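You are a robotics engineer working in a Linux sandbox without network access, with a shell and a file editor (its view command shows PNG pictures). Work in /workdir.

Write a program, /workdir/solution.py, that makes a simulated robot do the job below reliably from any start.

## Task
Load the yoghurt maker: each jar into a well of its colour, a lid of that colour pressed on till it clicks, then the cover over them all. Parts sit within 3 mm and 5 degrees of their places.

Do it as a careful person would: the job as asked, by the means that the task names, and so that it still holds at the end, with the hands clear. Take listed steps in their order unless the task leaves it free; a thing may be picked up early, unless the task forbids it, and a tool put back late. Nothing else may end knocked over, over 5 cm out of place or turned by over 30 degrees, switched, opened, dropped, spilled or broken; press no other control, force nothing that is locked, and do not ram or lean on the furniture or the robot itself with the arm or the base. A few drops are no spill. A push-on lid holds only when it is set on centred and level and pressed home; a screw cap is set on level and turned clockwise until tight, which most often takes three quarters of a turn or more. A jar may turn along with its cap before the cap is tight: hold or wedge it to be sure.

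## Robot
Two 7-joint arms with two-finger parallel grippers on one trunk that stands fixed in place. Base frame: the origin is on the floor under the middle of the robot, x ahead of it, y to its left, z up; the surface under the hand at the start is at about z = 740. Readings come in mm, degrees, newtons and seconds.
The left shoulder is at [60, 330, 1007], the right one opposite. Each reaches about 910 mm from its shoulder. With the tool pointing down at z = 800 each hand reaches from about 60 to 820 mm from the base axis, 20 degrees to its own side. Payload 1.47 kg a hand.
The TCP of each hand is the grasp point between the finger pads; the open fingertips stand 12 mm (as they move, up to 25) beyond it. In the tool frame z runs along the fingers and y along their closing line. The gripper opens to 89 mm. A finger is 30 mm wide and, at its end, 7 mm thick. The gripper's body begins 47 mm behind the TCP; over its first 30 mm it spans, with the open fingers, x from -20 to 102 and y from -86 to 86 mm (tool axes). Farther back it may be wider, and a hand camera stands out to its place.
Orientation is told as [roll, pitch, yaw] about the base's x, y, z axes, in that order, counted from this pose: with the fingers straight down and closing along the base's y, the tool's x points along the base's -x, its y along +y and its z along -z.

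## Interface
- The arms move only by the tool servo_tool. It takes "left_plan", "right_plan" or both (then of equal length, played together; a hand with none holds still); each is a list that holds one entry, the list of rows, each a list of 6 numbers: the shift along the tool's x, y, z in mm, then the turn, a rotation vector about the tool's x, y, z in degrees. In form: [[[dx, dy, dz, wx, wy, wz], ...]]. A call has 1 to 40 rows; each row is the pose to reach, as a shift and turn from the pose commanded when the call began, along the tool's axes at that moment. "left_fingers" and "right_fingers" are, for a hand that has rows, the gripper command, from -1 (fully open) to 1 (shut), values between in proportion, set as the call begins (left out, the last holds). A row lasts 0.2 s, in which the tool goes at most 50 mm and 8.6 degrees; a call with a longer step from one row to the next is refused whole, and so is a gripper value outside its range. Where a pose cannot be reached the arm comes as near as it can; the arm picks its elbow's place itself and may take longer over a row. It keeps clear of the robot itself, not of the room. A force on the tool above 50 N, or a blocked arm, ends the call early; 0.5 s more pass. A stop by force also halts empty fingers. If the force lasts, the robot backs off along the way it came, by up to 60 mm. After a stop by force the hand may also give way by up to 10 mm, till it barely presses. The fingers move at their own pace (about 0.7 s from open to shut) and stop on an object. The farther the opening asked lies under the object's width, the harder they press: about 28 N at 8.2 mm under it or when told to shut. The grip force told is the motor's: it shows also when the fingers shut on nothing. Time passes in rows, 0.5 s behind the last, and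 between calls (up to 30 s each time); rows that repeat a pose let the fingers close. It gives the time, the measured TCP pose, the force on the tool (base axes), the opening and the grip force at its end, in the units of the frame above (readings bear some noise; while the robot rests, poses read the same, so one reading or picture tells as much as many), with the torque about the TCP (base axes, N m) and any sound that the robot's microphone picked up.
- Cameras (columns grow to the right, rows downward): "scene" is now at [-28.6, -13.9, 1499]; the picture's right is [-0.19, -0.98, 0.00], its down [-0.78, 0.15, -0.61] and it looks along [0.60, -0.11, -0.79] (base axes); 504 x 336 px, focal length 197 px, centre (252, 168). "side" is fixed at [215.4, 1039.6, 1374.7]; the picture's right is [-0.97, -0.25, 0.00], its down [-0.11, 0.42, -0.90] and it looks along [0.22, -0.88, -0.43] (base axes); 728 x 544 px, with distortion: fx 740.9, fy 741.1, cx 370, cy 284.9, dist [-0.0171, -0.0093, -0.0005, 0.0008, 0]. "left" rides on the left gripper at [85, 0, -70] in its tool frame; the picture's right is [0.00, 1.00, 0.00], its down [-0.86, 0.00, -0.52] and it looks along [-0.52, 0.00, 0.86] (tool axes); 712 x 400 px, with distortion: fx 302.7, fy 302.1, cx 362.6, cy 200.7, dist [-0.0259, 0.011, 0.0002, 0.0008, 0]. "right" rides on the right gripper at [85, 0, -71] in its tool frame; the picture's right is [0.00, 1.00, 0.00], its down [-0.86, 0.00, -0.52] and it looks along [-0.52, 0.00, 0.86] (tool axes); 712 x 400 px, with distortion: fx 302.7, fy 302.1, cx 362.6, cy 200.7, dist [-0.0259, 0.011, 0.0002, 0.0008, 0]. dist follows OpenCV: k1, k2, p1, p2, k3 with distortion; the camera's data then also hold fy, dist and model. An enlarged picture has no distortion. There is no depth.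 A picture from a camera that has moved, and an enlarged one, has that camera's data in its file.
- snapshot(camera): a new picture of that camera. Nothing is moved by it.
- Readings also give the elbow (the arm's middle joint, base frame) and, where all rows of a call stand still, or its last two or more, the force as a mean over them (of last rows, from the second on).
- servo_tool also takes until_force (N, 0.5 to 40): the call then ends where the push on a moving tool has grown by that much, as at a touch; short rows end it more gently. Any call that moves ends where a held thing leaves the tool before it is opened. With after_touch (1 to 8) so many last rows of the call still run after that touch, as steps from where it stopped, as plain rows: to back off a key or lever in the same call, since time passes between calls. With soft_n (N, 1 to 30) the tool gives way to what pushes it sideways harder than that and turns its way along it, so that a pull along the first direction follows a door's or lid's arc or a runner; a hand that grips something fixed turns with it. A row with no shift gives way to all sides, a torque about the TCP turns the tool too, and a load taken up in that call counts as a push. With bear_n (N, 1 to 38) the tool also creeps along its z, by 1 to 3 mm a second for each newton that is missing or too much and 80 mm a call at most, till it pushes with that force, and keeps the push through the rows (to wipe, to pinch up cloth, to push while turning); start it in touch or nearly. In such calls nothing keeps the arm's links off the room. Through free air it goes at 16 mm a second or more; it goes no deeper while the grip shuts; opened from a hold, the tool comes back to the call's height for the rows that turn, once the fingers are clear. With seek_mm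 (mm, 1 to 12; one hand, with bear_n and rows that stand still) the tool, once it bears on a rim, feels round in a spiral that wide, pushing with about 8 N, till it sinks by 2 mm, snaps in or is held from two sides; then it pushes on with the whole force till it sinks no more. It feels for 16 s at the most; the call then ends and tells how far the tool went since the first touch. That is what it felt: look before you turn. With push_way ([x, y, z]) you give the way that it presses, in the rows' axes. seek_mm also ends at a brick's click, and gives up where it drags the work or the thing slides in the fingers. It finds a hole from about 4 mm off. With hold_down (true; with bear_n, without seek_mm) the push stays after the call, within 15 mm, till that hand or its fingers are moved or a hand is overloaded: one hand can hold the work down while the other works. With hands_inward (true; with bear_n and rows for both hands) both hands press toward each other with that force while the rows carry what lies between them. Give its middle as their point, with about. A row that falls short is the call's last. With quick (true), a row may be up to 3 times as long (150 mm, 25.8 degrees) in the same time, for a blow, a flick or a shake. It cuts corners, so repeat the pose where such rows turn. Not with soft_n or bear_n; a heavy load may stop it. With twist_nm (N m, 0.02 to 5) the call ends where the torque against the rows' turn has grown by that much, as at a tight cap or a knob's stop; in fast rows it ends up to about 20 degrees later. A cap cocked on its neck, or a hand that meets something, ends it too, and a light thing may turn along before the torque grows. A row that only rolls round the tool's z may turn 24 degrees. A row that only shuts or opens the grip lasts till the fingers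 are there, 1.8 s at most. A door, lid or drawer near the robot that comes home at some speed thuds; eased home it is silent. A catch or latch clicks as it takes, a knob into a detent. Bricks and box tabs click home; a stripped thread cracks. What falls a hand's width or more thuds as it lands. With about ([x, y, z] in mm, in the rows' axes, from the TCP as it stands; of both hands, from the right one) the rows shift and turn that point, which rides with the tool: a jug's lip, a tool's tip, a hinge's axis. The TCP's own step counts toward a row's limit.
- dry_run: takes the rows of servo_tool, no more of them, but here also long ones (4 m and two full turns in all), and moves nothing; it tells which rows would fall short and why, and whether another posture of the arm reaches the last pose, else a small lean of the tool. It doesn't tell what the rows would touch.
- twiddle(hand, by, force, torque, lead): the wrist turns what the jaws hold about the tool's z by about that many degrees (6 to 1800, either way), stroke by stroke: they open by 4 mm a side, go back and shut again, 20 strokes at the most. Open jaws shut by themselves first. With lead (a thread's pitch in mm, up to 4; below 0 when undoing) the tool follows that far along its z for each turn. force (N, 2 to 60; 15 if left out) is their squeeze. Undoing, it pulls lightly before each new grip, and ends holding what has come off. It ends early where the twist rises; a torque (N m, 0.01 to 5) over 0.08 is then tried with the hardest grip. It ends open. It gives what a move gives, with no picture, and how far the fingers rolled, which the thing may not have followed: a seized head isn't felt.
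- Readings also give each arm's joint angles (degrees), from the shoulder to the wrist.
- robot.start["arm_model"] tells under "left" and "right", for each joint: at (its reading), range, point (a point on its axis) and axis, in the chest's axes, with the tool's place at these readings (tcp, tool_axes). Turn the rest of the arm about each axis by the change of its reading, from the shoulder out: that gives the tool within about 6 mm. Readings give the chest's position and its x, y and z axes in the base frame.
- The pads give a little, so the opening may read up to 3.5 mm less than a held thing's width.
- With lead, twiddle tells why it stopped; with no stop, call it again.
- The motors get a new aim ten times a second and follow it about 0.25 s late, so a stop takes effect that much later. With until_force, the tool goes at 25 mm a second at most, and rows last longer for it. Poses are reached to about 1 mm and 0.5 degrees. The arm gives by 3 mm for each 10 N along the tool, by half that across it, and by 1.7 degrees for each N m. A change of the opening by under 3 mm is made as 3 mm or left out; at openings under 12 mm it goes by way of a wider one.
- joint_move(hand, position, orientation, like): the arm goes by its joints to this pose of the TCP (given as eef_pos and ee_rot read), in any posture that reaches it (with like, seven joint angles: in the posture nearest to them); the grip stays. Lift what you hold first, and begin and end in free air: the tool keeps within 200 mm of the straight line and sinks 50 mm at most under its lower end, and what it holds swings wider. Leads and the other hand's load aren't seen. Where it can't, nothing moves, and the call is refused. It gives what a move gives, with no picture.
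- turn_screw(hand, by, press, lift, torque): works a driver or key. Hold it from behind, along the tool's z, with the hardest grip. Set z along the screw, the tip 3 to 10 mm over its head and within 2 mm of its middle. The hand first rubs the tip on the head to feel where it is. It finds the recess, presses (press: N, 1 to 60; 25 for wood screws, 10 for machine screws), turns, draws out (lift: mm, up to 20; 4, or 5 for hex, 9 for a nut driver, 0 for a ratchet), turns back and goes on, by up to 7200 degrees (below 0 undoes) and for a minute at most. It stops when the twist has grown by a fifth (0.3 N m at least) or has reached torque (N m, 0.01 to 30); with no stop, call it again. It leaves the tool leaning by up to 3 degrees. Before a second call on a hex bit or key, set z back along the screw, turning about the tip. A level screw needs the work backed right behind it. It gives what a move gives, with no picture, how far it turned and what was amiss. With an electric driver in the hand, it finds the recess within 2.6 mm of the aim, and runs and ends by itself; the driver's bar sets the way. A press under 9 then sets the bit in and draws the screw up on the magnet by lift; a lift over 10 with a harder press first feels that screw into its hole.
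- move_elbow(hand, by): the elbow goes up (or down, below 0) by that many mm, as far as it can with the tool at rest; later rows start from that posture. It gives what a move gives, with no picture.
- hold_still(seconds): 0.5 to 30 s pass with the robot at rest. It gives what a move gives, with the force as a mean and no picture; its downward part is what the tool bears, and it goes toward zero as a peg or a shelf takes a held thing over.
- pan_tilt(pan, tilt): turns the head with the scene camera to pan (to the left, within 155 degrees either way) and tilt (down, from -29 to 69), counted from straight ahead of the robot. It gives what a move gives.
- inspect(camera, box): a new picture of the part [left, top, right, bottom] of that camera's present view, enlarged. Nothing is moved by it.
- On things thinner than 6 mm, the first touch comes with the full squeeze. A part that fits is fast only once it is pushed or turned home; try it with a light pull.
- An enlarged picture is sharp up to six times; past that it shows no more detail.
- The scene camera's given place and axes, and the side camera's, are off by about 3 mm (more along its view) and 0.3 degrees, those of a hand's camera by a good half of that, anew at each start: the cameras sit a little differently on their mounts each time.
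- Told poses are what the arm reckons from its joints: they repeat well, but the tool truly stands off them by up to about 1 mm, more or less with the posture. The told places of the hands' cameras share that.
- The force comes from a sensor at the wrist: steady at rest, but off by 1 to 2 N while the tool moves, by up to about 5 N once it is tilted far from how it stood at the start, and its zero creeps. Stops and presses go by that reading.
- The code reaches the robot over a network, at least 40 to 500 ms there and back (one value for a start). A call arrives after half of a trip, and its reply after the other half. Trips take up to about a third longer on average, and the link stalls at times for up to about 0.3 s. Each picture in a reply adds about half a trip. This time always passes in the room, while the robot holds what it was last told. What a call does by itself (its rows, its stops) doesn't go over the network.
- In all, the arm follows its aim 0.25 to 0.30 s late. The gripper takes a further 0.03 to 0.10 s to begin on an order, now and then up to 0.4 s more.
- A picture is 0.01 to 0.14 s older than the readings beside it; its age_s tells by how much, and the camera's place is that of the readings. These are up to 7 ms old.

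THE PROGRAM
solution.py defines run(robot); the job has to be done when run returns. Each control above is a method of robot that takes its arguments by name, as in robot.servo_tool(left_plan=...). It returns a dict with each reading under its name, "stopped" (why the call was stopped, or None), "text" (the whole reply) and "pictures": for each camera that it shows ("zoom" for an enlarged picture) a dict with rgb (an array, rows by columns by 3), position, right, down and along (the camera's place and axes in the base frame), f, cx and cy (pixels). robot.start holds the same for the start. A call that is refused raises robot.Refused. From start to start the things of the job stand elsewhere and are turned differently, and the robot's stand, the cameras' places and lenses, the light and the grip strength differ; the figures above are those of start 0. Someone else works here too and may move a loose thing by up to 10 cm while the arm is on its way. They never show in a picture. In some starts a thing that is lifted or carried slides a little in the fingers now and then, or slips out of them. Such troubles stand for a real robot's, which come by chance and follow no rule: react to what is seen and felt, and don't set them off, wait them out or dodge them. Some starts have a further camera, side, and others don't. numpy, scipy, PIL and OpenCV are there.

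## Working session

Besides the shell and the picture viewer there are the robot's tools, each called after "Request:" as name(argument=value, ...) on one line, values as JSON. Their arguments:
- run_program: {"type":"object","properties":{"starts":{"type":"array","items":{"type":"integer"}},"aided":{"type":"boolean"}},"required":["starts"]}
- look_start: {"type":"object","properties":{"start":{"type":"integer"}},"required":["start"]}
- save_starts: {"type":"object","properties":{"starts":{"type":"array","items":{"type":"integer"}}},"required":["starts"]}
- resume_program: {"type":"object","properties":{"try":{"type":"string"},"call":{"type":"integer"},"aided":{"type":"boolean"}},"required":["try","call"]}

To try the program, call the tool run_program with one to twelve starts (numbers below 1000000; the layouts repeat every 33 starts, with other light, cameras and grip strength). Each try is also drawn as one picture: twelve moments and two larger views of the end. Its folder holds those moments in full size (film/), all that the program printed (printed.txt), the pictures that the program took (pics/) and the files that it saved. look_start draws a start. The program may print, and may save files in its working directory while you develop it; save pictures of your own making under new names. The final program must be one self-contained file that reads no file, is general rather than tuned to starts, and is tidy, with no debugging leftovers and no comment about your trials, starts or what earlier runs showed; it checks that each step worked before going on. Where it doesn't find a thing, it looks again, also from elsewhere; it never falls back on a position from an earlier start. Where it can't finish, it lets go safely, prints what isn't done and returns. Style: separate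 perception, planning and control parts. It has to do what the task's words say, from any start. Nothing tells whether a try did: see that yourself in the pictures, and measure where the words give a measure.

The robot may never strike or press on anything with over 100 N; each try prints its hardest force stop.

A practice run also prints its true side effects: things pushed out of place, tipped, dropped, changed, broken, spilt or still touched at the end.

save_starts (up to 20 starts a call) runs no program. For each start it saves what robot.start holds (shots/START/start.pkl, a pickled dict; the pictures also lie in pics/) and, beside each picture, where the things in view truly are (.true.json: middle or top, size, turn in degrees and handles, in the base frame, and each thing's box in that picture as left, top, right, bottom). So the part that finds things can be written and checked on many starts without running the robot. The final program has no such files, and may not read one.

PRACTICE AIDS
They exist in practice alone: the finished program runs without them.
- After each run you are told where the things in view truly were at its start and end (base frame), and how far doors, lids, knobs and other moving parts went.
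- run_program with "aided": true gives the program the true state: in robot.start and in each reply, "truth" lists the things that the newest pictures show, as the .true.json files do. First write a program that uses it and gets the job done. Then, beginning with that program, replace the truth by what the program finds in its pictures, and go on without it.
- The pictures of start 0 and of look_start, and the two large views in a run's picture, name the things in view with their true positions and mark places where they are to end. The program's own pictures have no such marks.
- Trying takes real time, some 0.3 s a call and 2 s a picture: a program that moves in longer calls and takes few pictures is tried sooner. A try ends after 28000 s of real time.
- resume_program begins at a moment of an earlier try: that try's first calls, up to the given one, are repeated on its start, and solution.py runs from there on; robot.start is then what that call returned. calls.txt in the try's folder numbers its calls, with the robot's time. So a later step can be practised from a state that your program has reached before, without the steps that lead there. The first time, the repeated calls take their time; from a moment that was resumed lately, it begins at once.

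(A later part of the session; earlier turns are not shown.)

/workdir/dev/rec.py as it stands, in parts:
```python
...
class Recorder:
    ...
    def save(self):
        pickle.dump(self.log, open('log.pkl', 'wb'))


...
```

Request:
run_program(starts=[136,137,138,139,140,141,142,143,144,5145,70146,900147], aided=false)

```text
start 136: the program ran to its end; ended at 818 s after 486 calls; force stops 0; side effects: none; picture: runs/027_start136/film.png
truly, at the start (base frame, mm): yoghurt maker middle [580.0, -90.0, 765.0], turned -90.0 degrees; blueberry yoghurt jar middle [609.0, 83.0, 772.0], turned 29.0 degrees; maple yoghurt jar middle [573.0, 189.0, 772.0], turned 63.0 degrees; strawberry yoghurt jar middle [381.0, 170.0, 772.0], turned -47.0 degrees; maple yoghurt jar middle [509.0, 94.0, 772.0], turned 101.0 degrees; blueberry yoghurt jar middle [551.0, 269.0, 772.0], turned 90.0 degrees; strawberry yoghurt jar middle [667.0, 186.0, 772.0], turned -56.0 degrees; maple yoghurt jar middle [475.0, 205.0, 772.0], turned 84.0 degrees; yoghurt maker cover middle [676.0, -407.0, 796.0], turned -75.0 degrees; blue jar lid middle [409.0, -13.0, 747.0], turned -3.0 degrees; yellow jar lid middle [433.0, -275.0, 747.0], turned 62.0 degrees; red jar lid middle [412.0, -90.0, 747.0], turned 0.0 degrees; yellow jar lid middle [410.0, 296.0, 747.0], turned 41.0 degrees; blue jar lid middle [432.0, -394.0, 747.0], turned -161.0 degrees; red jar lid middle [408.0, 79.0, 747.0], turned 32.0 degrees; yellow jar lid middle [402.0, -186.0, 747.0], turned -1.0 degrees
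truly, at the end (base frame, mm): yoghurt maker middle [580.0, -90.0, 765.0], turned -90.0 degrees; blueberry yoghurt jar middle [648.0, -58.0, 810.0], turned 52.0 degrees; maple yoghurt jar middle [534.0, -150.0, 810.0], turned 33.0 degrees; strawberry yoghurt jar middle [598.0, -163.0, 810.0], turned -87.0 degrees; maple yoghurt jar middle [648.0, -122.0, 810.0], turned 77.0 degrees; blueberry yoghurt jar middle [506.0, -91.0, 810.0], turned 53.0 degrees; strawberry yoghurt jar middle [598.0, -17.0, 810.0], turned -75.0 degrees; maple yoghurt jar middle [534.0, -31.0, 810.0], turned 64.0 degrees; yoghurt maker cover middle [581.0, -90.0, 826.0], turned -45.0 degrees; blue jar lid middle [648.0, -58.0, 839.0], turned -12.0 degrees; yellow jar lid middle [534.0, -31.0, 839.0], turned 86.0 degrees; red jar lid middle [598.0, -163.0, 839.0], turned -17.0 degrees; yellow jar lid middle [534.0, -150.0, 839.0], turned 1.0 degrees; blue jar lid middle [506.0, -91.0, 839.0], turned -79.0 degrees; red jar lid middle [598.0, -17.0, 839.0], turned 40.0 degrees; yellow jar lid middle [648.0, -122.0, 839.0], turned 25.0 degrees
Setback: the cover is no longer where it was

start 137: the program ran to its end; ended at 818 s after 453 calls; force stops 0; side effects: none; picture: runs/027_start137/film.png
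truly, at the start (base frame, mm): yoghurt maker middle [730.0, -190.0, 765.0], turned -90.0 degrees; blueberry yoghurt jar middle [636.0, -19.0, 772.0], turned 15.0 degrees; maple yoghurt jar middle [742.0, -12.0, 772.0], turned 16.0 degrees; strawberry yoghurt jar middle [609.0, 212.0, 772.0], turned -84.0 degrees; maple yoghurt jar middle [684.0, 172.0, 772.0], turned 170.0 degrees; blueberry yoghurt jar middle [789.0, 176.0, 772.0], turned 89.0 degrees; strawberry yoghurt jar middle [827.0, 16.0, 772.0], turned 80.0 degrees; maple yoghurt jar middle [652.0, 79.0, 772.0], turned -111.0 degrees; yoghurt maker cover middle [736.0, -489.0, 796.0], turned -169.0 degrees; blue jar lid middle [549.0, -117.0, 747.0], turned -11.0 degrees; yellow jar lid middle [547.0, -375.0, 747.0], turned 39.0 degrees; red jar lid middle [539.0, -197.0, 747.0], turned -86.0 degrees; yellow jar lid middle [558.0, 109.0, 747.0], turned -127.0 degrees; blue jar lid middle [549.0, -476.0, 747.0], turned 14.0 degrees; red jar lid middle [550.0, -5.0, 747.0], turned 83.0 degrees; yellow jar lid middle [548.0, -276.0, 747.0], turned 5.0 degrees
truly, at the end (base frame, mm): yoghurt maker middle [730.0, -190.0, 765.0], turned -90.0 degrees; blueberry yoghurt jar middle [798.0, -157.0, 810.0], turned 0.0 degrees; maple yoghurt jar middle [684.0, -249.0, 810.0], turned -2.0 degrees; strawberry yoghurt jar middle [747.0, -264.0, 810.0], turned -118.0 degrees; maple yoghurt jar middle [798.0, -223.0, 810.0], turned 170.0 degrees; blueberry yoghurt jar middle [656.0, -190.0, 810.0], turned 14.0 degrees; strawberry yoghurt jar middle [748.0, -117.0, 810.0], turned 69.0 degrees; maple yoghurt jar middle [683.0, -131.0, 810.0], turned -108.0 degrees; yoghurt maker cover middle [731.0, -190.0, 826.0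], turned -144.0 degrees; blue jar lid middle [656.0, -190.0, 839.0], turned 39.0 degrees; yellow jar lid middle [684.0, -249.0, 839.0], turned 17.0 degrees; red jar lid middle [748.0, -117.0, 839.0], turned -134.0 degrees; yellow jar lid middle [683.0, -131.0, 839.0], turned -146.0 degrees; blue jar lid middle [798.0, -157.0, 839.0], turned 4.0 degrees; red jar lid middle [747.0, -264.0, 839.0], turned 55.0 degrees; yellow jar lid middle [798.0, -223.0, 839.0], turned 52.0 degrees

start 138: the program ran to its end; ended at 854 s after 447 calls; force stops 0; side effects: none; picture: runs/027_start138/film.png
truly, at the start (base frame, mm): yoghurt maker middle [680.0, -90.0, 765.0], turned -90.0 degrees; blueberry yoghurt jar middle [667.0, 82.0, 772.0], turned 39.0 degrees; maple yoghurt jar middle [796.0, 87.0, 772.0], turned -93.0 degrees; strawberry yoghurt jar middle [692.0, 266.0, 772.0], turned -89.0 degrees; maple yoghurt jar middle [502.0, 251.0, 772.0], turned -17.0 degrees; blueberry yoghurt jar middle [779.0, 228.0, 772.0], turned -124.0 degrees; strawberry yoghurt jar middle [684.0, 163.0, 772.0], turned 94.0 degrees; maple yoghurt jar middle [597.0, 203.0, 772.0], turned -115.0 degrees; yoghurt maker cover middle [755.0, -383.0, 796.0], turned -64.0 degrees; blue jar lid middle [503.0, 0.0, 747.0], turned 2.0 degrees; yellow jar lid middle [534.0, -260.0, 747.0], turned 93.0 degrees; red jar lid middle [496.0, -78.0, 747.0], turned -2.0 degrees; yellow jar lid middle [517.0, 163.0, 747.0], turned -4.0 degrees; blue jar lid middle [480.0, -355.0, 747.0], turned 9.0 degrees; red jar lid middle [513.0, 83.0, 747.0], turned -6.0 degrees; yellow jar lid middle [501.0, -180.0, 747.0], turned 8.0 degrees
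truly, at the end (base frame, mm): yoghurt maker middle [680.0, -90.0, 765.0], turned -90.0 degrees; blueberry yoghurt jar middle [748.0, -58.0, 810.0], turned 27.0 degrees; maple yoghurt jar middle [634.0, -149.0, 810.0], turned -119.0 degrees; strawberry yoghurt jar middle [698.0, -17.0, 810.0], turned -137.0 degrees; maple yoghurt jar middle [747.0, -122.0, 810.0], turned -13.0 degrees; blueberry yoghurt jar middle [606.0, -90.0, 810.0], turned 156.0 degrees; strawberry yoghurt jar middle [697.0, -163.0, 810.0], turned 71.0 degrees; maple yoghurt jar middle [634.0, -31.0, 810.0], turned -124.0 degrees; yoghurt maker cover middle [681.0, -90.0, 826.0], turned -38.0 degrees; blue jar lid middle [748.0, -58.0, 839.0], turned -6.0 degrees; yellow jar lid middle [634.0, -149.0, 839.0], turned 58.0 degrees; red jar lid middle [697.0, -163.0, 839.0], turned -22.0 degrees; yellow jar lid middle [634.0, -31.0, 839.0], turned -24.0 degrees; blue jar lid middle [606.0, -90.0, 839.0], turned 87.0 degrees; red jar lid middle [698.0, -17.0, 839.0], turned -53.0 degrees; yellow jar lid middle [747.0, -122.0, 839.0], turned 46.0 degrees

start 139: the program ran to its end; ended at 712 s after 449 calls; force stops 0; side effects: none; picture: runs/027_start139/film.png
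truly, at the start (base frame, mm): yoghurt maker middle [685.0, -208.0, 765.0], turned -89.0 degrees; blueberry yoghurt jar middle [682.0, 124.0, 772.0], turned -178.0 degrees; maple yoghurt jar middle [770.0, -10.0, 772.0], turned -90.0 degrees; strawberry yoghurt jar middle [500.0, 72.0, 772.0], turned 147.0 degrees; maple yoghurt jar middle [614.0, -37.0, 772.0], turned 100.0 degrees; blueberry yoghurt jar middle [769.0, 195.0, 772.0], turned -30.0 degrees; strawberry yoghurt jar middle [758.0, 96.0, 772.0], turned -85.0 degrees; maple yoghurt jar middle [543.0, 192.0, 772.0], turned 144.0 degrees; yoghurt maker cover middle [690.0, -466.0, 796.0], turned -90.0 degrees; blue jar lid middle [507.0, -131.0, 747.0], turned 53.0 degrees; yellow jar lid middle [523.0, -386.0, 747.0], turned -14.0 degrees; red jar lid middle [692.0, -23.0, 747.0], turned 170.0 degrees; yellow jar lid middle [591.0, 74.0, 747.0], turned -36.0 degrees; blue jar lid middle [516.0, -542.0, 747.0], turned 163.0 degrees; red jar lid middle [498.0, -34.0, 747.0], turned 2.0 degrees; yellow jar lid middle [515.0, -234.0, 747.0], turned 8.0 degrees
truly, at the end (base frame, mm): yoghurt maker middle [686.0, -208.0, 765.0], turned -89.0 degrees; blueberry yoghurt jar middle [753.0, -173.0, 810.0], turned 158.0 degrees; maple yoghurt jar middle [640.0, -266.0, 810.0], turned -83.0 degrees; strawberry yoghurt jar middle [704.0, -281.0, 810.0], turned 109.0 degrees; maple yoghurt jar middle [638.0, -149.0, 810.0], turned 104.0 degrees; blueberry yoghurt jar middle [612.0, -209.0, 810.0], turned -119.0 degrees; strawberry yoghurt jar middle [701.0, -135.0, 810.0], turned -103.0 degrees; maple yoghurt jar middle [755.0, -238.0, 810.0], turned 154.0 degrees; yoghurt maker cover middle [687.0, -208.0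, 826.0], turned -67.0 degrees; blue jar lid middle [612.0, -209.0, 839.0], turned 107.0 degrees; yellow jar lid middle [755.0, -238.0, 839.0], turned 45.0 degrees; red jar lid middle [701.0, -135.0, 839.0], turned 141.0 degrees; yellow jar lid middle [638.0, -149.0, 839.0], turned -54.0 degrees; blue jar lid middle [753.0, -173.0, 839.0], turned 136.0 degrees; red jar lid middle [704.0, -281.0, 839.0], turned -28.0 degrees; yellow jar lid middle [640.0, -266.0, 839.0], turned -62.0 degrees

start 140: the program ran to its end; ended at 831 s after 445 calls; force stops 0; side effects: none; picture: runs/027_start140/film.png
truly, at the start (base frame, mm): yoghurt maker middle [630.0, -190.0, 765.0], turned -90.0 degrees; blueberry yoghurt jar middle [636.0, 92.0, 772.0], turned -102.0 degrees; maple yoghurt jar middle [723.0, -22.0, 772.0], turned -17.0 degrees; strawberry yoghurt jar middle [713.0, 74.0, 772.0], turned -80.0 degrees; maple yoghurt jar middle [543.0, -4.0, 772.0], turned 102.0 degrees; blueberry yoghurt jar middle [735.0, 161.0, 772.0], turned -97.0 degrees; strawberry yoghurt jar middle [523.0, 114.0, 772.0], turned -177.0 degrees; maple yoghurt jar middle [565.0, 195.0, 772.0], turned 16.0 degrees; yoghurt maker cover middle [684.0, -468.0, 796.0], turned 163.0 degrees; blue jar lid middle [416.0, -109.0, 747.0], turned 153.0 degrees; yellow jar lid middle [477.0, -415.0, 747.0], turned -92.0 degrees; red jar lid middle [455.0, -193.0, 747.0], turned -2.0 degrees; yellow jar lid middle [433.0, 107.0, 747.0], turned 48.0 degrees; blue jar lid middle [449.0, -508.0, 747.0], turned 77.0 degrees; red jar lid middle [428.0, -5.0, 747.0], turned 110.0 degrees; yellow jar lid middle [455.0, -334.0, 747.0], turned -24.0 degrees
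truly, at the end (base frame, mm): yoghurt maker middle [630.0, -190.0, 765.0], turned -90.0 degrees; blueberry yoghurt jar middle [698.0, -157.0, 810.0], turned -122.0 degrees; maple yoghurt jar middle [584.0, -131.0, 810.0], turned -6.0 degrees; strawberry yoghurt jar middle [648.0, -116.0, 810.0], turned -96.0 degrees; maple yoghurt jar middle [698.0, -222.0, 810.0], turned 122.0 degrees; blueberry yoghurt jar middle [555.0, -191.0, 810.0], turned -165.0 degrees; strawberry yoghurt jar middle [648.0, -263.0, 810.0], turned 145.0 degrees; maple yoghurt jar middle [584.0, -249.0, 810.0], turned -31.0 degrees; yoghurt maker cover middle [631.0, -190.0, 826.0], turned -171.0 degrees; blue jar lid middle [555.0, -191.0, 839.0], turned 133.0 degrees; yellow jar lid middle [698.0, -222.0, 839.0], turned -55.0 degrees; red jar lid middle [648.0, -116.0, 839.0], turned -41.0 degrees; yellow jar lid middle [584.0, -249.0, 839.0], turned -23.0 degrees; blue jar lid middle [698.0, -157.0, 839.0], turned 52.0 degrees; red jar lid middle [648.0, -263.0, 839.0], turned 75.0 degrees; yellow jar lid middle [584.0, -131.0, 839.0], turned 3.0 degrees

start 141: the program ran to its end; ended at 846 s after 444 calls; force stops 0; side effects: none; picture: runs/027_start141/film.png
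truly, at the start (base frame, mm): yoghurt maker middle [680.0, -140.0, 765.0], turned -90.0 degrees; blueberry yoghurt jar middle [683.0, 219.0, 772.0], turned -47.0 degrees; maple yoghurt jar middle [780.0, 33.0, 772.0], turned -59.0 degrees; strawberry yoghurt jar middle [512.0, 208.0, 772.0], turned -172.0 degrees; maple yoghurt jar middle [663.0, 32.0, 772.0], turned 122.0 degrees; blueberry yoghurt jar middle [796.0, 211.0, 772.0], turned -106.0 degrees; strawberry yoghurt jar middle [737.0, 127.0, 772.0], turned -78.0 degrees; maple yoghurt jar middle [589.0, 135.0, 772.0], turned -103.0 degrees; yoghurt maker cover middle [724.0, -432.0, 796.0], turned -112.0 degrees; blue jar lid middle [509.0, -52.0, 747.0], turned 2.0 degrees; yellow jar lid middle [496.0, -305.0, 747.0], turned -166.0 degrees; red jar lid middle [510.0, -137.0, 747.0], turned -8.0 degrees; yellow jar lid middle [492.0, 117.0, 747.0], turned -5.0 degrees; blue jar lid middle [497.0, -413.0, 747.0], turned -14.0 degrees; red jar lid middle [533.0, 26.0, 747.0], turned 5.0 degrees; yellow jar lid middle [505.0, -226.0, 747.0], turned 6.0 degrees
truly, at the end (base frame, mm): yoghurt maker middle [680.0, -140.0, 765.0], turned -90.0 degrees; blueberry yoghurt jar middle [606.0, -140.0, 810.0], turned -93.0 degrees; maple yoghurt jar middle [634.0, -198.0, 810.0], turned -78.0 degrees; strawberry yoghurt jar middle [698.0, -214.0, 810.0], turned 148.0 degrees; maple yoghurt jar middle [749.0, -173.0, 810.0], turned 149.0 degrees; blueberry yoghurt jar middle [747.0, -107.0, 810.0], turned -149.0 degrees; strawberry yoghurt jar middle [698.0, -67.0, 810.0], turned -93.0 degrees; maple yoghurt jar middle [635.0, -81.0, 810.0], turned -112.0 degrees; yoghurt maker cover middle [681.0, -140.0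, 826.0], turned -87.0 degrees; blue jar lid middle [747.0, -107.0, 839.0], turned -72.0 degrees; yellow jar lid middle [634.0, -198.0, 839.0], turned 164.0 degrees; red jar lid middle [698.0, -67.0, 839.0], turned -39.0 degrees; yellow jar lid middle [635.0, -81.0, 839.0], turned -27.0 degrees; blue jar lid middle [606.0, -140.0, 839.0], turned 70.0 degrees; red jar lid middle [698.0, -214.0, 839.0], turned -22.0 degrees; yellow jar lid middle [749.0, -173.0, 839.0], turned 30.0 degrees

start 142: the program ran to its end; ended at 2359 s after 1424 calls; force stops 0; side effects: none; picture: runs/027_start142/film.png
truly, at the start (base frame, mm): yoghurt maker middle [620.0, -188.0, 765.0], turned -90.0 degrees; blueberry yoghurt jar middle [461.0, 193.0, 772.0], turned -80.0 degrees; maple yoghurt jar middle [712.0, -4.0, 772.0], turned -93.0 degrees; strawberry yoghurt jar middle [543.0, 168.0, 772.0], turned -147.0 degrees; maple yoghurt jar middle [526.0, -16.0, 772.0], turned -137.0 degrees; blueberry yoghurt jar middle [670.0, 164.0, 772.0], turned -12.0 degrees; strawberry yoghurt jar middle [642.0, 85.0, 772.0], turned -177.0 degrees; maple yoghurt jar middle [560.0, 77.0, 772.0], turned -96.0 degrees; yoghurt maker cover middle [708.0, -469.0, 796.0], turned 171.0 degrees; blue jar lid middle [440.0, -118.0, 747.0], turned 43.0 degrees; yellow jar lid middle [508.0, -427.0, 747.0], turned -88.0 degrees; red jar lid middle [628.0, -21.0, 747.0], turned 88.0 degrees; yellow jar lid middle [478.0, 68.0, 747.0], turned 0.0 degrees; blue jar lid middle [503.0, -534.0, 747.0], turned 66.0 degrees; red jar lid middle [430.0, -27.0, 747.0], turned -7.0 degrees; yellow jar lid middle [447.0, -262.0, 747.0], turned -139.0 degrees
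truly, at the end (base frame, mm): yoghurt maker middle [620.0, -188.0, 765.0], turned -90.0 degrees; blueberry yoghurt jar middle [689.0, -156.0, 810.0], turned -78.0 degrees; maple yoghurt jar middle [688.0, -221.0, 810.0], turned -105.0 degrees; strawberry yoghurt jar middle [638.0, -262.0, 810.0], turned 174.0 degrees; maple yoghurt jar middle [575.0, -129.0, 810.0], turned -139.0 degrees; blueberry yoghurt jar middle [546.0, -189.0, 810.0], turned -89.0 degrees; strawberry yoghurt jar middle [638.0, -116.0, 810.0], turned 142.0 degrees; maple yoghurt jar middle [575.0, -247.0, 810.0], turned -126.0 degrees; yoghurt maker cover middle [708.0, -469.0, 796.0], turned 171.0 degrees; blue jar lid middle [546.0, -189.0, 839.0], turned 21.0 degrees; yellow jar lid middle [587.0, -364.0, 747.0], turned -15.0 degrees; red jar lid middle [638.0, -116.0, 839.0], turned 34.0 degrees; yellow jar lid middle [186.0, 80.0, 53.0], turned 116.0 degrees; blue jar lid middle [689.0, -156.0, 839.0], turned 45.0 degrees; red jar lid middle [638.0, -262.0, 839.0], turned -39.0 degrees; yellow jar lid middle [575.0, -247.0, 839.0], turned -149.0 degrees
Setback: the yellow lid slipped out of the fingers
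Setback: the yellow lid slipped out of the fingers
Setback: the yellow lid of well 2 does not go in
Setback: the yellow lid of well 2 does not go in
Setback: the yellow lid of well 2 does not go in
Setback: the yellow lid of well 2 does not go in
Setback: the yellow lid of well 2 does not go in
Setback: the yellow lid of well 2 does not go in
Setback: the yellow lid of well 2 does not go in
Not done: the yellow lid of well 2 is not in place
Not done: the yellow lid of well 6 is not in place
Not done: the cover is not in place

start 143: the program ran to its end; ended at 952 s after 508 calls; force stops 0; side effects: none; picture: runs/027_start143/film.png
truly, at the start (base frame, mm): yoghurt maker middle [630.0, -240.0, 765.0], turned -90.0 degrees; blueberry yoghurt jar middle [637.0, 34.0, 772.0], turned -103.0 degrees; maple yoghurt jar middle [646.0, 139.0, 772.0], turned -80.0 degrees; strawberry yoghurt jar middle [563.0, 118.0, 772.0], turned -124.0 degrees; maple yoghurt jar middle [576.0, -56.0, 772.0], turned 104.0 degrees; blueberry yoghurt jar middle [735.0, 94.0, 772.0], turned -102.0 degrees; strawberry yoghurt jar middle [735.0, -42.0, 772.0], turned -76.0 degrees; maple yoghurt jar middle [550.0, 25.0, 772.0], turned -107.0 degrees; yoghurt maker cover middle [743.0, -512.0, 796.0], turned -178.0 degrees; blue jar lid middle [452.0, -161.0, 747.0], turned 104.0 degrees; yellow jar lid middle [535.0, -532.0, 747.0], turned -72.0 degrees; red jar lid middle [462.0, -240.0, 747.0], turned 0.0 degrees; yellow jar lid middle [470.0, 84.0, 747.0], turned 89.0 degrees; blue jar lid middle [452.0, -549.0, 747.0], turned -100.0 degrees; red jar lid middle [479.0, -77.0, 747.0], turned -1.0 degrees; yellow jar lid middle [441.0, -373.0, 747.0],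 turned -3.0 degrees
truly, at the end (base frame, mm): yoghurt maker middle [630.0, -240.0, 765.0], turned -90.0 degrees; blueberry yoghurt jar middle [699.0, -208.0, 810.0], turned -70.0 degrees; maple yoghurt jar middle [585.0, -299.0, 810.0], turned -95.0 degrees; strawberry yoghurt jar middle [648.0, -167.0, 810.0], turned -150.0 degrees; maple yoghurt jar middle [699.0, -273.0, 810.0], turned 81.0 degrees; blueberry yoghurt jar middle [556.0, -240.0, 810.0], turned -147.0 degrees; strawberry yoghurt jar middle [648.0, -313.0, 810.0], turned -98.0 degrees; maple yoghurt jar middle [584.0, -182.0, 810.0], turned -112.0 degrees; yoghurt maker cover middle [631.0, -241.0, 826.0], turned -154.0 degrees; blue jar lid middle [699.0, -208.0, 839.0], turned 7.0 degrees; yellow jar lid middle [585.0, -299.0, 839.0], turned -70.0 degrees; red jar lid middle [648.0, -313.0, 839.0], turned -33.0 degrees; yellow jar lid middle [699.0, -273.0, 839.0], turned 94.0 degrees; blue jar lid middle [556.0, -240.0, 839.0], turned 5.0 degrees; red jar lid middle [648.0, -167.0, 839.0], turned -32.0 degrees; yellow jar lid middle [584.0, -182.0, 839.0], turned 30.0 degrees
Setback: the fingers did not close on the blue jar

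start 144: the program ran to its end; ended at 848 s after 483 calls; force stops 0; side effects: none; picture: runs/027_start144/film.png
truly, at the start (base frame, mm): yoghurt maker middle [680.0, -140.0, 765.0], turned -90.0 degrees; blueberry yoghurt jar middle [696.0, 254.0, 772.0], turned -95.0 degrees; maple yoghurt jar middle [687.0, 145.0, 772.0], turned 1.0 degrees; strawberry yoghurt jar middle [616.0, 231.0, 772.0], turned -30.0 degrees; maple yoghurt jar middle [614.0, 29.0, 772.0], turned 160.0 degrees; blueberry yoghurt jar middle [773.0, 182.0, 772.0], turned -92.0 degrees; strawberry yoghurt jar middle [806.0, 21.0, 772.0], turned -178.0 degrees; maple yoghurt jar middle [601.0, 120.0, 772.0], turned -110.0 degrees; yoghurt maker cover middle [736.0, -428.0, 796.0], turned 164.0 degrees; blue jar lid middle [499.0, -42.0, 747.0], turned 23.0 degrees; yellow jar lid middle [505.0, -326.0, 747.0], turned -21.0 degrees; red jar lid middle [513.0, -140.0, 747.0], turned 9.0 degrees; yellow jar lid middle [504.0, 170.0, 747.0], turned -137.0 degrees; blue jar lid middle [508.0, -436.0, 747.0], turned 66.0 degrees; red jar lid middle [504.0, 68.0, 747.0], turned -47.0 degrees; yellow jar lid middle [495.0, -241.0, 747.0], turned -11.0 degrees
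truly, at the end (base frame, mm): yoghurt maker middle [680.0, -140.0, 765.0], turned -90.0 degrees; blueberry yoghurt jar middle [748.0, -107.0, 810.0], turned -155.0 degrees; maple yoghurt jar middle [634.0, -82.0, 810.0], turned -64.0 degrees; strawberry yoghurt jar middle [698.0, -213.0, 810.0], turned -65.0 degrees; maple yoghurt jar middle [635.0, -198.0, 810.0], turned 139.0 degrees; blueberry yoghurt jar middle [606.0, -140.0, 810.0], turned -121.0 degrees; strawberry yoghurt jar middle [698.0, -67.0, 810.0], turned -147.0 degrees; maple yoghurt jar middle [749.0, -172.0, 810.0], turned -91.0 degrees; yoghurt maker cover middle [681.0, -140.0, 826.0], turned -172.0 degrees; blue jar lid middle [748.0, -107.0, 839.0], turned -52.0 degrees; yellow jar lid middle [749.0, -172.0, 839.0], turned 31.0 degrees; red jar lid middle [698.0, -67.0, 839.0], turned -27.0 degrees; yellow jar lid middle [634.0, -82.0, 839.0], turned -162.0 degrees; blue jar lid middle [606.0, -140.0, 839.0], turned 155.0 degrees; red jar lid middle [698.0, -213.0, 839.0], turned -78.0 degrees; yellow jar lid middle [635.0, -198.0, 839.0], turned -50.0 degrees
Setback: the cover slipped out of the fingers

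start 5145: the program ran to its end; ended at 844 s after 482 calls; force stops 0; side effects: none; picture: runs/027_start5145/film.png
truly, at the start (base frame, mm): yoghurt maker middle [730.0, -90.0, 765.0], turned -90.0 degrees; blueberry yoghurt jar middle [708.0, 267.0, 772.0], turned -93.0 degrees; maple yoghurt jar middle [819.0, 258.0, 772.0], turned -71.0 degrees; strawberry yoghurt jar middle [623.0, 262.0, 772.0], turned 65.0 degrees; maple yoghurt jar middle [653.0, 89.0, 772.0], turned -109.0 degrees; blueberry yoghurt jar middle [717.0, 178.0, 772.0], turned 153.0 degrees; strawberry yoghurt jar middle [814.0, 142.0, 772.0], turned 16.0 degrees; maple yoghurt jar middle [541.0, 228.0, 772.0], turned 87.0 degrees; yoghurt maker cover middle [881.0, -384.0, 796.0], turned 2.0 degrees; blue jar lid middle [545.0, -2.0, 747.0], turned -98.0 degrees; yellow jar lid middle [692.0, -453.0, 747.0], turned -132.0 degrees; red jar lid middle [557.0, -128.0, 747.0], turned 11.0 degrees; yellow jar lid middle [632.0, 174.0, 747.0], turned -88.0 degrees; blue jar lid middle [532.0, -312.0, 747.0], turned -58.0 degrees; red jar lid middle [560.0, 85.0, 747.0], turned 24.0 degrees; yellow jar lid middle [706.0, -292.0, 747.0], turned 174.0 degrees
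truly, at the end (base frame, mm): yoghurt maker middle [730.0, -90.0, 765.0], turned -90.0 degrees; blueberry yoghurt jar middle [656.0, -90.0, 810.0], turned -122.0 degrees; maple yoghurt jar middle [684.0, -149.0, 810.0], turned -129.0 degrees; strawberry yoghurt jar middle [747.0, -163.0, 810.0], turned 27.0 degrees; maple yoghurt jar middle [684.0, -31.0, 810.0], turned -103.0 degrees; blueberry yoghurt jar middle [798.0, -58.0, 810.0], turned 135.0 degrees; strawberry yoghurt jar middle [747.0, -17.0, 810.0], turned 6.0 degrees; maple yoghurt jar middle [798.0, -123.0, 810.0], turned 93.0 degrees; yoghurt maker cover middle [730.0, -90.0, 826.0], turned 29.0 degrees; blue jar lid middle [656.0, -90.0, 839.0], turned -54.0 degrees; yellow jar lid middle [684.0, -149.0, 839.0], turned -140.0 degrees; red jar lid middle [747.0, -17.0, 839.0], turned -11.0 degrees; yellow jar lid middle [798.0, -123.0, 839.0], turned -73.0 degrees; blue jar lid middle [798.0, -58.0, 839.0], turned -42.0 degrees; red jar lid middle [747.0, -163.0, 839.0], turned -2.0 degrees; yellow jar lid middle [684.0, -31.0, 839.0], turned -168.0 degrees

start 70146: the program ran to its end; ended at 861 s after 504 calls; force stops 0; side effects: none; picture: runs/027_start70146/film.png
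truly, at the start (base frame, mm): yoghurt maker middle [730.0, -140.0, 765.0], turned -90.0 degrees; blueberry yoghurt jar middle [743.0, 118.0, 772.0], turned -104.0 degrees; maple yoghurt jar middle [829.0, 42.0, 772.0], turned -94.0 degrees; strawberry yoghurt jar middle [698.0, 256.0, 772.0], turned 62.0 degrees; maple yoghurt jar middle [706.0, 31.0, 772.0], turned -69.0 degrees; blueberry yoghurt jar middle [568.0, 106.0, 772.0], turned 153.0 degrees; strawberry yoghurt jar middle [795.0, 232.0, 772.0], turned 95.0 degrees; maple yoghurt jar middle [650.0, 176.0, 772.0], turned -165.0 degrees; yoghurt maker cover middle [790.0, -412.0, 796.0], turned -81.0 degrees; blue jar lid middle [563.0, -61.0, 747.0], turned -5.0 degrees; yellow jar lid middle [565.0, -324.0, 747.0], turned -37.0 degrees; red jar lid middle [559.0, -137.0, 747.0], turned -6.0 degrees; yellow jar lid middle [554.0, 206.0, 747.0], turned 127.0 degrees; blue jar lid middle [592.0, -419.0, 747.0], turned -149.0 degrees; red jar lid middle [552.0, 28.0, 747.0], turned -5.0 degrees; yellow jar lid middle [538.0, -228.0, 747.0], turned -132.0 degrees
truly, at the end (base frame, mm): yoghurt maker middle [730.0, -140.0, 765.0], turned -90.0 degrees; blueberry yoghurt jar middle [656.0, -140.0, 810.0], turned -125.0 degrees; maple yoghurt jar middle [685.0, -198.0, 810.0], turned -113.0 degrees; strawberry yoghurt jar middle [748.0, -212.0, 810.0], turned 9.0 degrees; maple yoghurt jar middle [684.0, -81.0, 810.0], turned -36.0 degrees; blueberry yoghurt jar middle [798.0, -107.0, 810.0], turned 130.0 degrees; strawberry yoghurt jar middle [748.0, -66.0, 810.0], turned 27.0 degrees; maple yoghurt jar middle [799.0, -173.0, 810.0], turned -156.0 degrees; yoghurt maker cover middle [730.0, -139.0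, 826.0], turned -59.0 degrees; blue jar lid middle [798.0, -107.0, 839.0], turned -91.0 degrees; yellow jar lid middle [684.0, -81.0, 839.0], turned -36.0 degrees; red jar lid middle [748.0, -212.0, 839.0], turned -24.0 degrees; yellow jar lid middle [799.0, -173.0, 839.0], turned 137.0 degrees; blue jar lid middle [656.0, -140.0, 839.0], turned -36.0 degrees; red jar lid middle [748.0, -66.0, 839.0], turned -46.0 degrees; yellow jar lid middle [685.0, -198.0, 839.0], turned -169.0 degrees
Setback: the yellow lid is no longer where it was

start 900147: the program ran to its end; ended at 787 s after 492 calls; force stops 0; side effects: none; picture: runs/027_start900147/film.png
truly, at the start (base frame, mm): yoghurt maker middle [680.0, -90.0, 765.0], turned -90.0 degrees; blueberry yoghurt jar middle [667.0, 82.0, 772.0], turned 39.0 degrees; maple yoghurt jar middle [796.0, 87.0, 772.0], turned -93.0 degrees; strawberry yoghurt jar middle [692.0, 266.0, 772.0], turned -89.0 degrees; maple yoghurt jar middle [502.0, 251.0, 772.0], turned -17.0 degrees; blueberry yoghurt jar middle [779.0, 228.0, 772.0], turned -124.0 degrees; strawberry yoghurt jar middle [684.0, 163.0, 772.0], turned 94.0 degrees; maple yoghurt jar middle [597.0, 203.0, 772.0], turned -115.0 degrees; yoghurt maker cover middle [755.0, -383.0, 796.0], turned -64.0 degrees; blue jar lid middle [503.0, 0.0, 747.0], turned 2.0 degrees; yellow jar lid middle [534.0, -260.0, 747.0], turned 93.0 degrees; red jar lid middle [496.0, -78.0, 747.0], turned -2.0 degrees; yellow jar lid middle [517.0, 163.0, 747.0], turned -4.0 degrees; blue jar lid middle [480.0, -355.0, 747.0], turned 9.0 degrees; red jar lid middle [513.0, 83.0, 747.0], turned -6.0 degrees; yellow jar lid middle [501.0, -180.0, 747.0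], turned 8.0 degrees
truly, at the end (base frame, mm): yoghurt maker middle [680.0, -90.0, 765.0], turned -90.0 degrees; blueberry yoghurt jar middle [747.0, -57.0, 810.0], turned 27.0 degrees; maple yoghurt jar middle [634.0, -148.0, 810.0], turned -115.0 degrees; strawberry yoghurt jar middle [698.0, -17.0, 810.0], turned -132.0 degrees; maple yoghurt jar middle [749.0, -122.0, 810.0], turned -13.0 degrees; blueberry yoghurt jar middle [605.0, -90.0, 810.0], turned 156.0 degrees; strawberry yoghurt jar middle [697.0, -163.0, 810.0], turned 71.0 degrees; maple yoghurt jar middle [634.0, -31.0, 810.0], turned -124.0 degrees; yoghurt maker cover middle [681.0, -89.0, 826.0], turned -39.0 degrees; blue jar lid middle [747.0, -57.0, 839.0], turned -12.0 degrees; yellow jar lid middle [634.0, -148.0, 839.0], turned 57.0 degrees; red jar lid middle [697.0, -163.0, 839.0], turned -22.0 degrees; yellow jar lid middle [634.0, -31.0, 839.0], turned -23.0 degrees; blue jar lid middle [605.0, -90.0, 839.0], turned 86.0 degrees; red jar lid middle [698.0, -17.0, 839.0], turned -48.0 degrees; yellow jar lid middle [749.0, -122.0, 839.0], turned 46.0 degrees
Setback: the blue lid is no longer where it was
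```

```bash
cd /workdir; cat > dev/pc.py <<'E'
import glob,sys
from PIL import Image, ImageDraw
def pics(run):
    fs=sorted((f for f in glob.glob(f'{run}/pics/*.png') if not f.split('/')[-1].startswith('000')), key=lambda f:int(f.split('/')[-1].split('_')[0]))
    calls=[int(l.split()[0]) for l in open(f'{run}/calls.txt') if 'snapshot' in l]
    return dict(zip(calls,fs))
def seq(run):
    L=[l.split() for l in open(f'{run}/calls.txt')]
    n=''.join({'servo_tool':'m','snapshot':'P','dry_run':'d','joint_move':'J'}[l[3]] for l in L)
    for i in range(0,len(n),100): print(f'{i+1:5d}', ' '.join(n[j:j+10] for j in range(i,i+100,10)))
def sheet(run, calls, out='/tmp/sheet.png', cols=3, scale=0.66):
    p=pics(run); w,h=int(712*scale),int(400*scale)
    W=Image.new('RGB',(w*cols,h*((len(calls)+cols-1)//cols)))
    for k,c in enumerate(calls):
        im=Image.open(p[c]).resize((w,h)); ImageDraw.Draw(im).text((4,4),str(c),fill='red'); W.paste(im,(w*(k%cols),h*(k//cols)))
    W.save(out)
if __name__=='__main__':
    if len(sys.argv)==2: seq(sys.argv[1])
    else: sheet(sys.argv[1],[int(a) for a in sys.argv[2:]])
E
python3 dev/pc.py runs/027_start142 | head -8
```

```text
    1 mmmmmPmPmP mPmPmPmmPm PmPmPmPmdd dmPmmmPdmm PmmPmPmmmP dddmmPmmmP dmmPmmPmPm mmPdddmmPm mmPdmmPmmP mPmmmPdddm
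  101 mPmmmPdmmP mmPmPmmmPd ddmPmmmPdm mPmmPmPmmm PmdddmPmmm PdmmPmmPmP mmmPmdddmP mmmPdmmPmm PmPmmmPddd mmPmmmPdmm
  201 PmmPmPmmmP mmmmmmmmmd ddmPmmmPdm mPmmPmPmmm Pmmmmmmmmm dddmPmmmPd mmPmmPmPmm mPmmmmmmmm mmdddmPmmm PdmmPmmPmP
  301 mPmPmPmmmP mmmmmmmmmm dddmPmmmPd mmmmPmPmPm PmPmPmmPmP mPmPmPmmPm PmPmPmPmPm mPmPmPmPmP mmPmPmPmPm PmPmmPmPmP
  401 mPmPmdddmP mmmPdmmPmm PmPmmmPmmm mmmmmmmddd mPmmmPdmmm PmPmPmPmPm PmmPmPmPmP mPmmPmPmPm PmPmPmJmPm PmPmPmPmJm
  501 PmPmPmPmPm PmmPmPmPmP mPmdddmPmm mPdmmPmmPm PmPmPmmPmP mPmPmPmPmP mPmPmPmPmP mPmPmPmPmP mPmmPmdmmP mmmmmmmPmP
  601 mPmPmPmPmm PmPmPmPmPm mPmPmPmPmP mPmmPmPmPm PmPmmPmPmP mPmPmPmmPm PmPmPmPmdd dmPmmmPdmm PmmPmPmPmP mPmPmPmPmP
  701 mPmPmPmPmP mPmPmdmmPm mmmmmmPmPm PmPmPmPmmP mPmPmPmPmm PmPmPmPmPm PmmPmPmPmP mPmmPmPmPm PmPmPmmPmP mPmPmPmddd
```

```bash
cd /workdir; python3 dev/pc.py runs/027_start142 325 329 342 344 353 444 448 462 464 528 532 539
```

```text
Traceback (most recent call last):
  File "/workdir/dev/pc.py", line 19, in <module>
    else: sheet(sys.argv[1],[int(a) for a in sys.argv[2:]])
          ~~~~~^^^^^^^^^^^^^^^^^^^^^^^^^^^^^^^^^^^^^^^^^^^^
  File "/workdir/dev/pc.py", line 15, in sheet
    im=Image.open(p[c]).resize((w,h)); ImageDraw.Draw(im).text((4,4),str(c),fill='red'); W.paste(im,(w*(k%cols),h*(k//cols)))
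                  ~^^^
KeyError: 342
```

View /tmp/sheet.png

```text
The path /tmp/sheet.png does not exist. Please provide a valid path.
```

```bash
cd /workdir; sed -i 's/im=Image.open(p\[c\])/c=min(p,key=lambda x:abs(x-c+0.1)); im=Image.open(p[c])/' dev/pc.py; python3 dev/pc.py runs/027_start142 325 329 339 343 353 444 448 458 466 528 532 539
```

```text
(no output)
```

View /tmp/sheet.png

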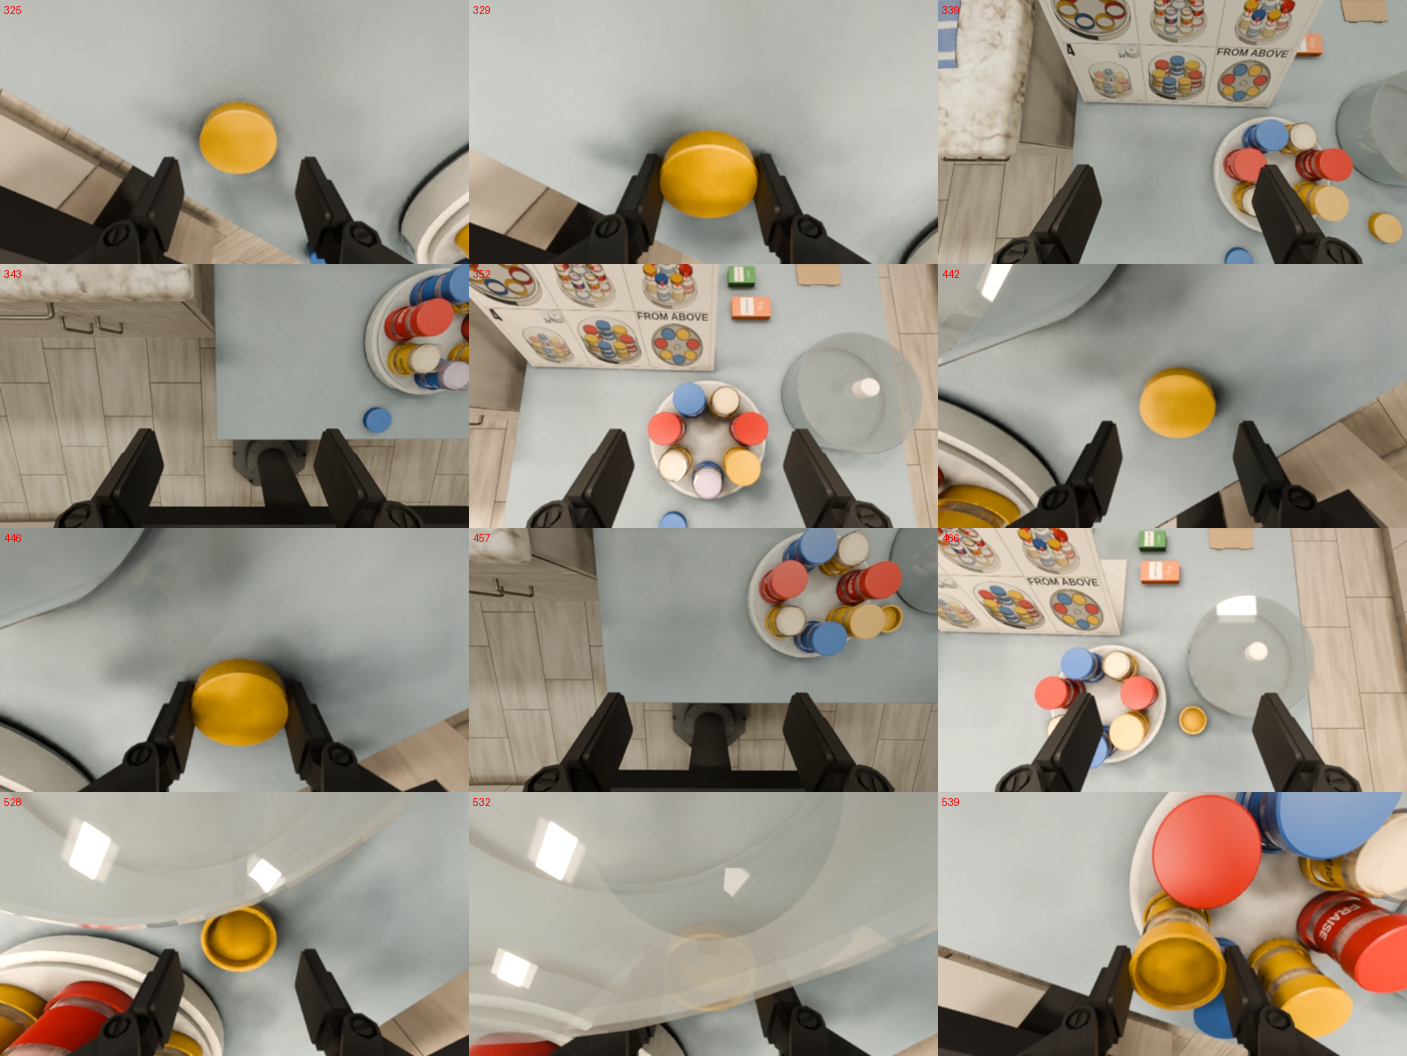

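```bash
cd /workdir; ls runs | sed 's/_.*//' | uniq -c | tr '\n' ' '; echo; grep -H "slipped" runs/*/printed.txt | sed 's/runs.//; s/.printed.txt//' | awk '{print $1,$3,$4}' | uniq -c | awk '{printf "%s ", $0} NR%3==0{print ""}'; echo; cat dev/slip.py; ls dev
```

```text
      1 003       1 004       1 005       1 006       1 007       2 008      10 009       1 010       1 011       1 012       4 013       1 014       2 015       3 016       8 017       1 018      12 019      12 020       1 021       1 022       1 023      12 024      12 025      12 026      12 027 
      1 012_start99:Setback: yellow jar       1 013_start3:Setback: blue jar       1 013_start3:Setback: yellow jar 
      1 013_start4:Setback: red lid       1 015_start99:Setback: red lid       1 015_start99:Setback: cover slipped 
      1 016_start46:Setback: yellow jar       1 017_start4:Setback: red jar       1 017_start50:Setback: red jar 
      1 019_start38:Setback: blue jar       1 019_start38:Setback: red jar       2 019_start39:Setback: blue jar 
      1 019_start49:Setback: yellow jar       1 020_start47:Setback: red jar       1 020_start47:Setback: yellow jar 
      1 020_start49:Setback: red jar       1 020_start58:Setback: red jar       1 020_start60:Setback: yellow jar 
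      1 024_start71:Setback: red jar       1 024_start73:Setback: blue jar       1 024_start76:Setback: yellow jar 
      1 025_start79:Setback: cover slipped       2 025_start80:Setback: blue jar       1 025_start84:Setback: yellow jar 
      1 025_start85:Setback: yellow jar       1 026_start133:Setback: blue jar       1 026_start95:Setback: blue jar 
      1 026_start97:Setback: blue jar       2 027_start142:Setback: yellow lid       1 027_start144:Setback: cover slipped 

import pickle,sys,numpy as np
for run in sys.argv[1:]:
    L=pickle.load(open(run+'/log.pkl','rb'))
    for i,l in enumerate(L):
        if l[0]=='note' and 'slipped' in l[2][0]:
            print(run,l[2][0]); kind='lid' if 'lid' in l[2][0] else 'jar' if 'jar' in l[2][0] else 'cover'
            j=i-1
            while L[j][0]!='servo_tool': j-=1
            s='left' if 'left_plan' in L[j][1] else 'right'
            k=j
            while not(L[k][0]=='servo_tool' and L[k][1].get(s+'_fingers')==1): k-=1
            p=np.array(L[k][2][s+'_eef_pos'])
            T=[t for t in L[k][2]['truth'] if t['name'].endswith(kind)]
            t0=min(T,key=lambda t:np.linalg.norm(np.array(t['centre'])-p)); others=[t['centre'] for t in T if t is not t0]
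            for m in range(k,min(i+6,len(L))):
                if L[m][0]=='note': continue
                r=L[m][2]; T=[t for t in r.get('truth',[]) if t['name']==t0['name'] and all(np.linalg.norm(np.subtract(t['centre'],o))>3 for o in others)]
                if L[m][0]=='servo_tool' or m>i: print('  ',r.get('time_s'),r.get(s+'_eef_pos'),r.get(s+'_opening'),r.get(s+'_grip_force'),[(t['centre'],t['tilt'],t['yaw']) for t in T],[x for x in r['text'].splitlines() if x.startswith('heard') or x.startswith('stopped')])
a.txt
b.py
b.txt
ba0.pkl
base.py
build.sh
cal.json
cal.py
cam.py
ds.py
exp_dry.py
exp_grip.py
exp_noise.py
exp_survey.py
fcal.pkl
g1.py
g2.py
g3.py
g4.py
g5.py
g6.py
g7.py
gstat.pkl
gstat.py
held.pkl
held.py
heldlid.pkl
jt.py
jt2.py
l3.txt
l38.txt
l39.txt
l4.txt
l40.txt
l45.txt
l46.txt
l47.txt
l49.txt
l50.txt
l51.txt
l53.txt
l54.txt
l55.txt
l56.txt
l58.txt
l63.txt
l65.txt
l69.txt
lg.py
m_a.jpg
m_b.jpg
m_c.jpg
m_s.jpg
mkset.py
mkset2.py
mont.py
moves.py
ov.py
pc.py
plan_test.py
rec.py
right_test.py
seatstat.py
slide.py
slip.py
slip2.py
solution_final_v1.py
solution_v2_dev.py
src_v1
src_v2
src_v3
survey.py
survey.txt
survey2.py
t.jpg
t.png
t1.py
t10.py
t11.py
t12.py
t13.py
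t14.py
t15.py
t16.py
t17.py
t18.py
t19.py
t2.jpg
t2.py
t20.py
t21.py
t22.py
t23.py
t24.py
t25.py
t3.py
t4.py
t5.py
t6.py
t7.py
t8.py
t9.py
t_a.png
table.pkl
v1.py
v2.py
v3.py
```

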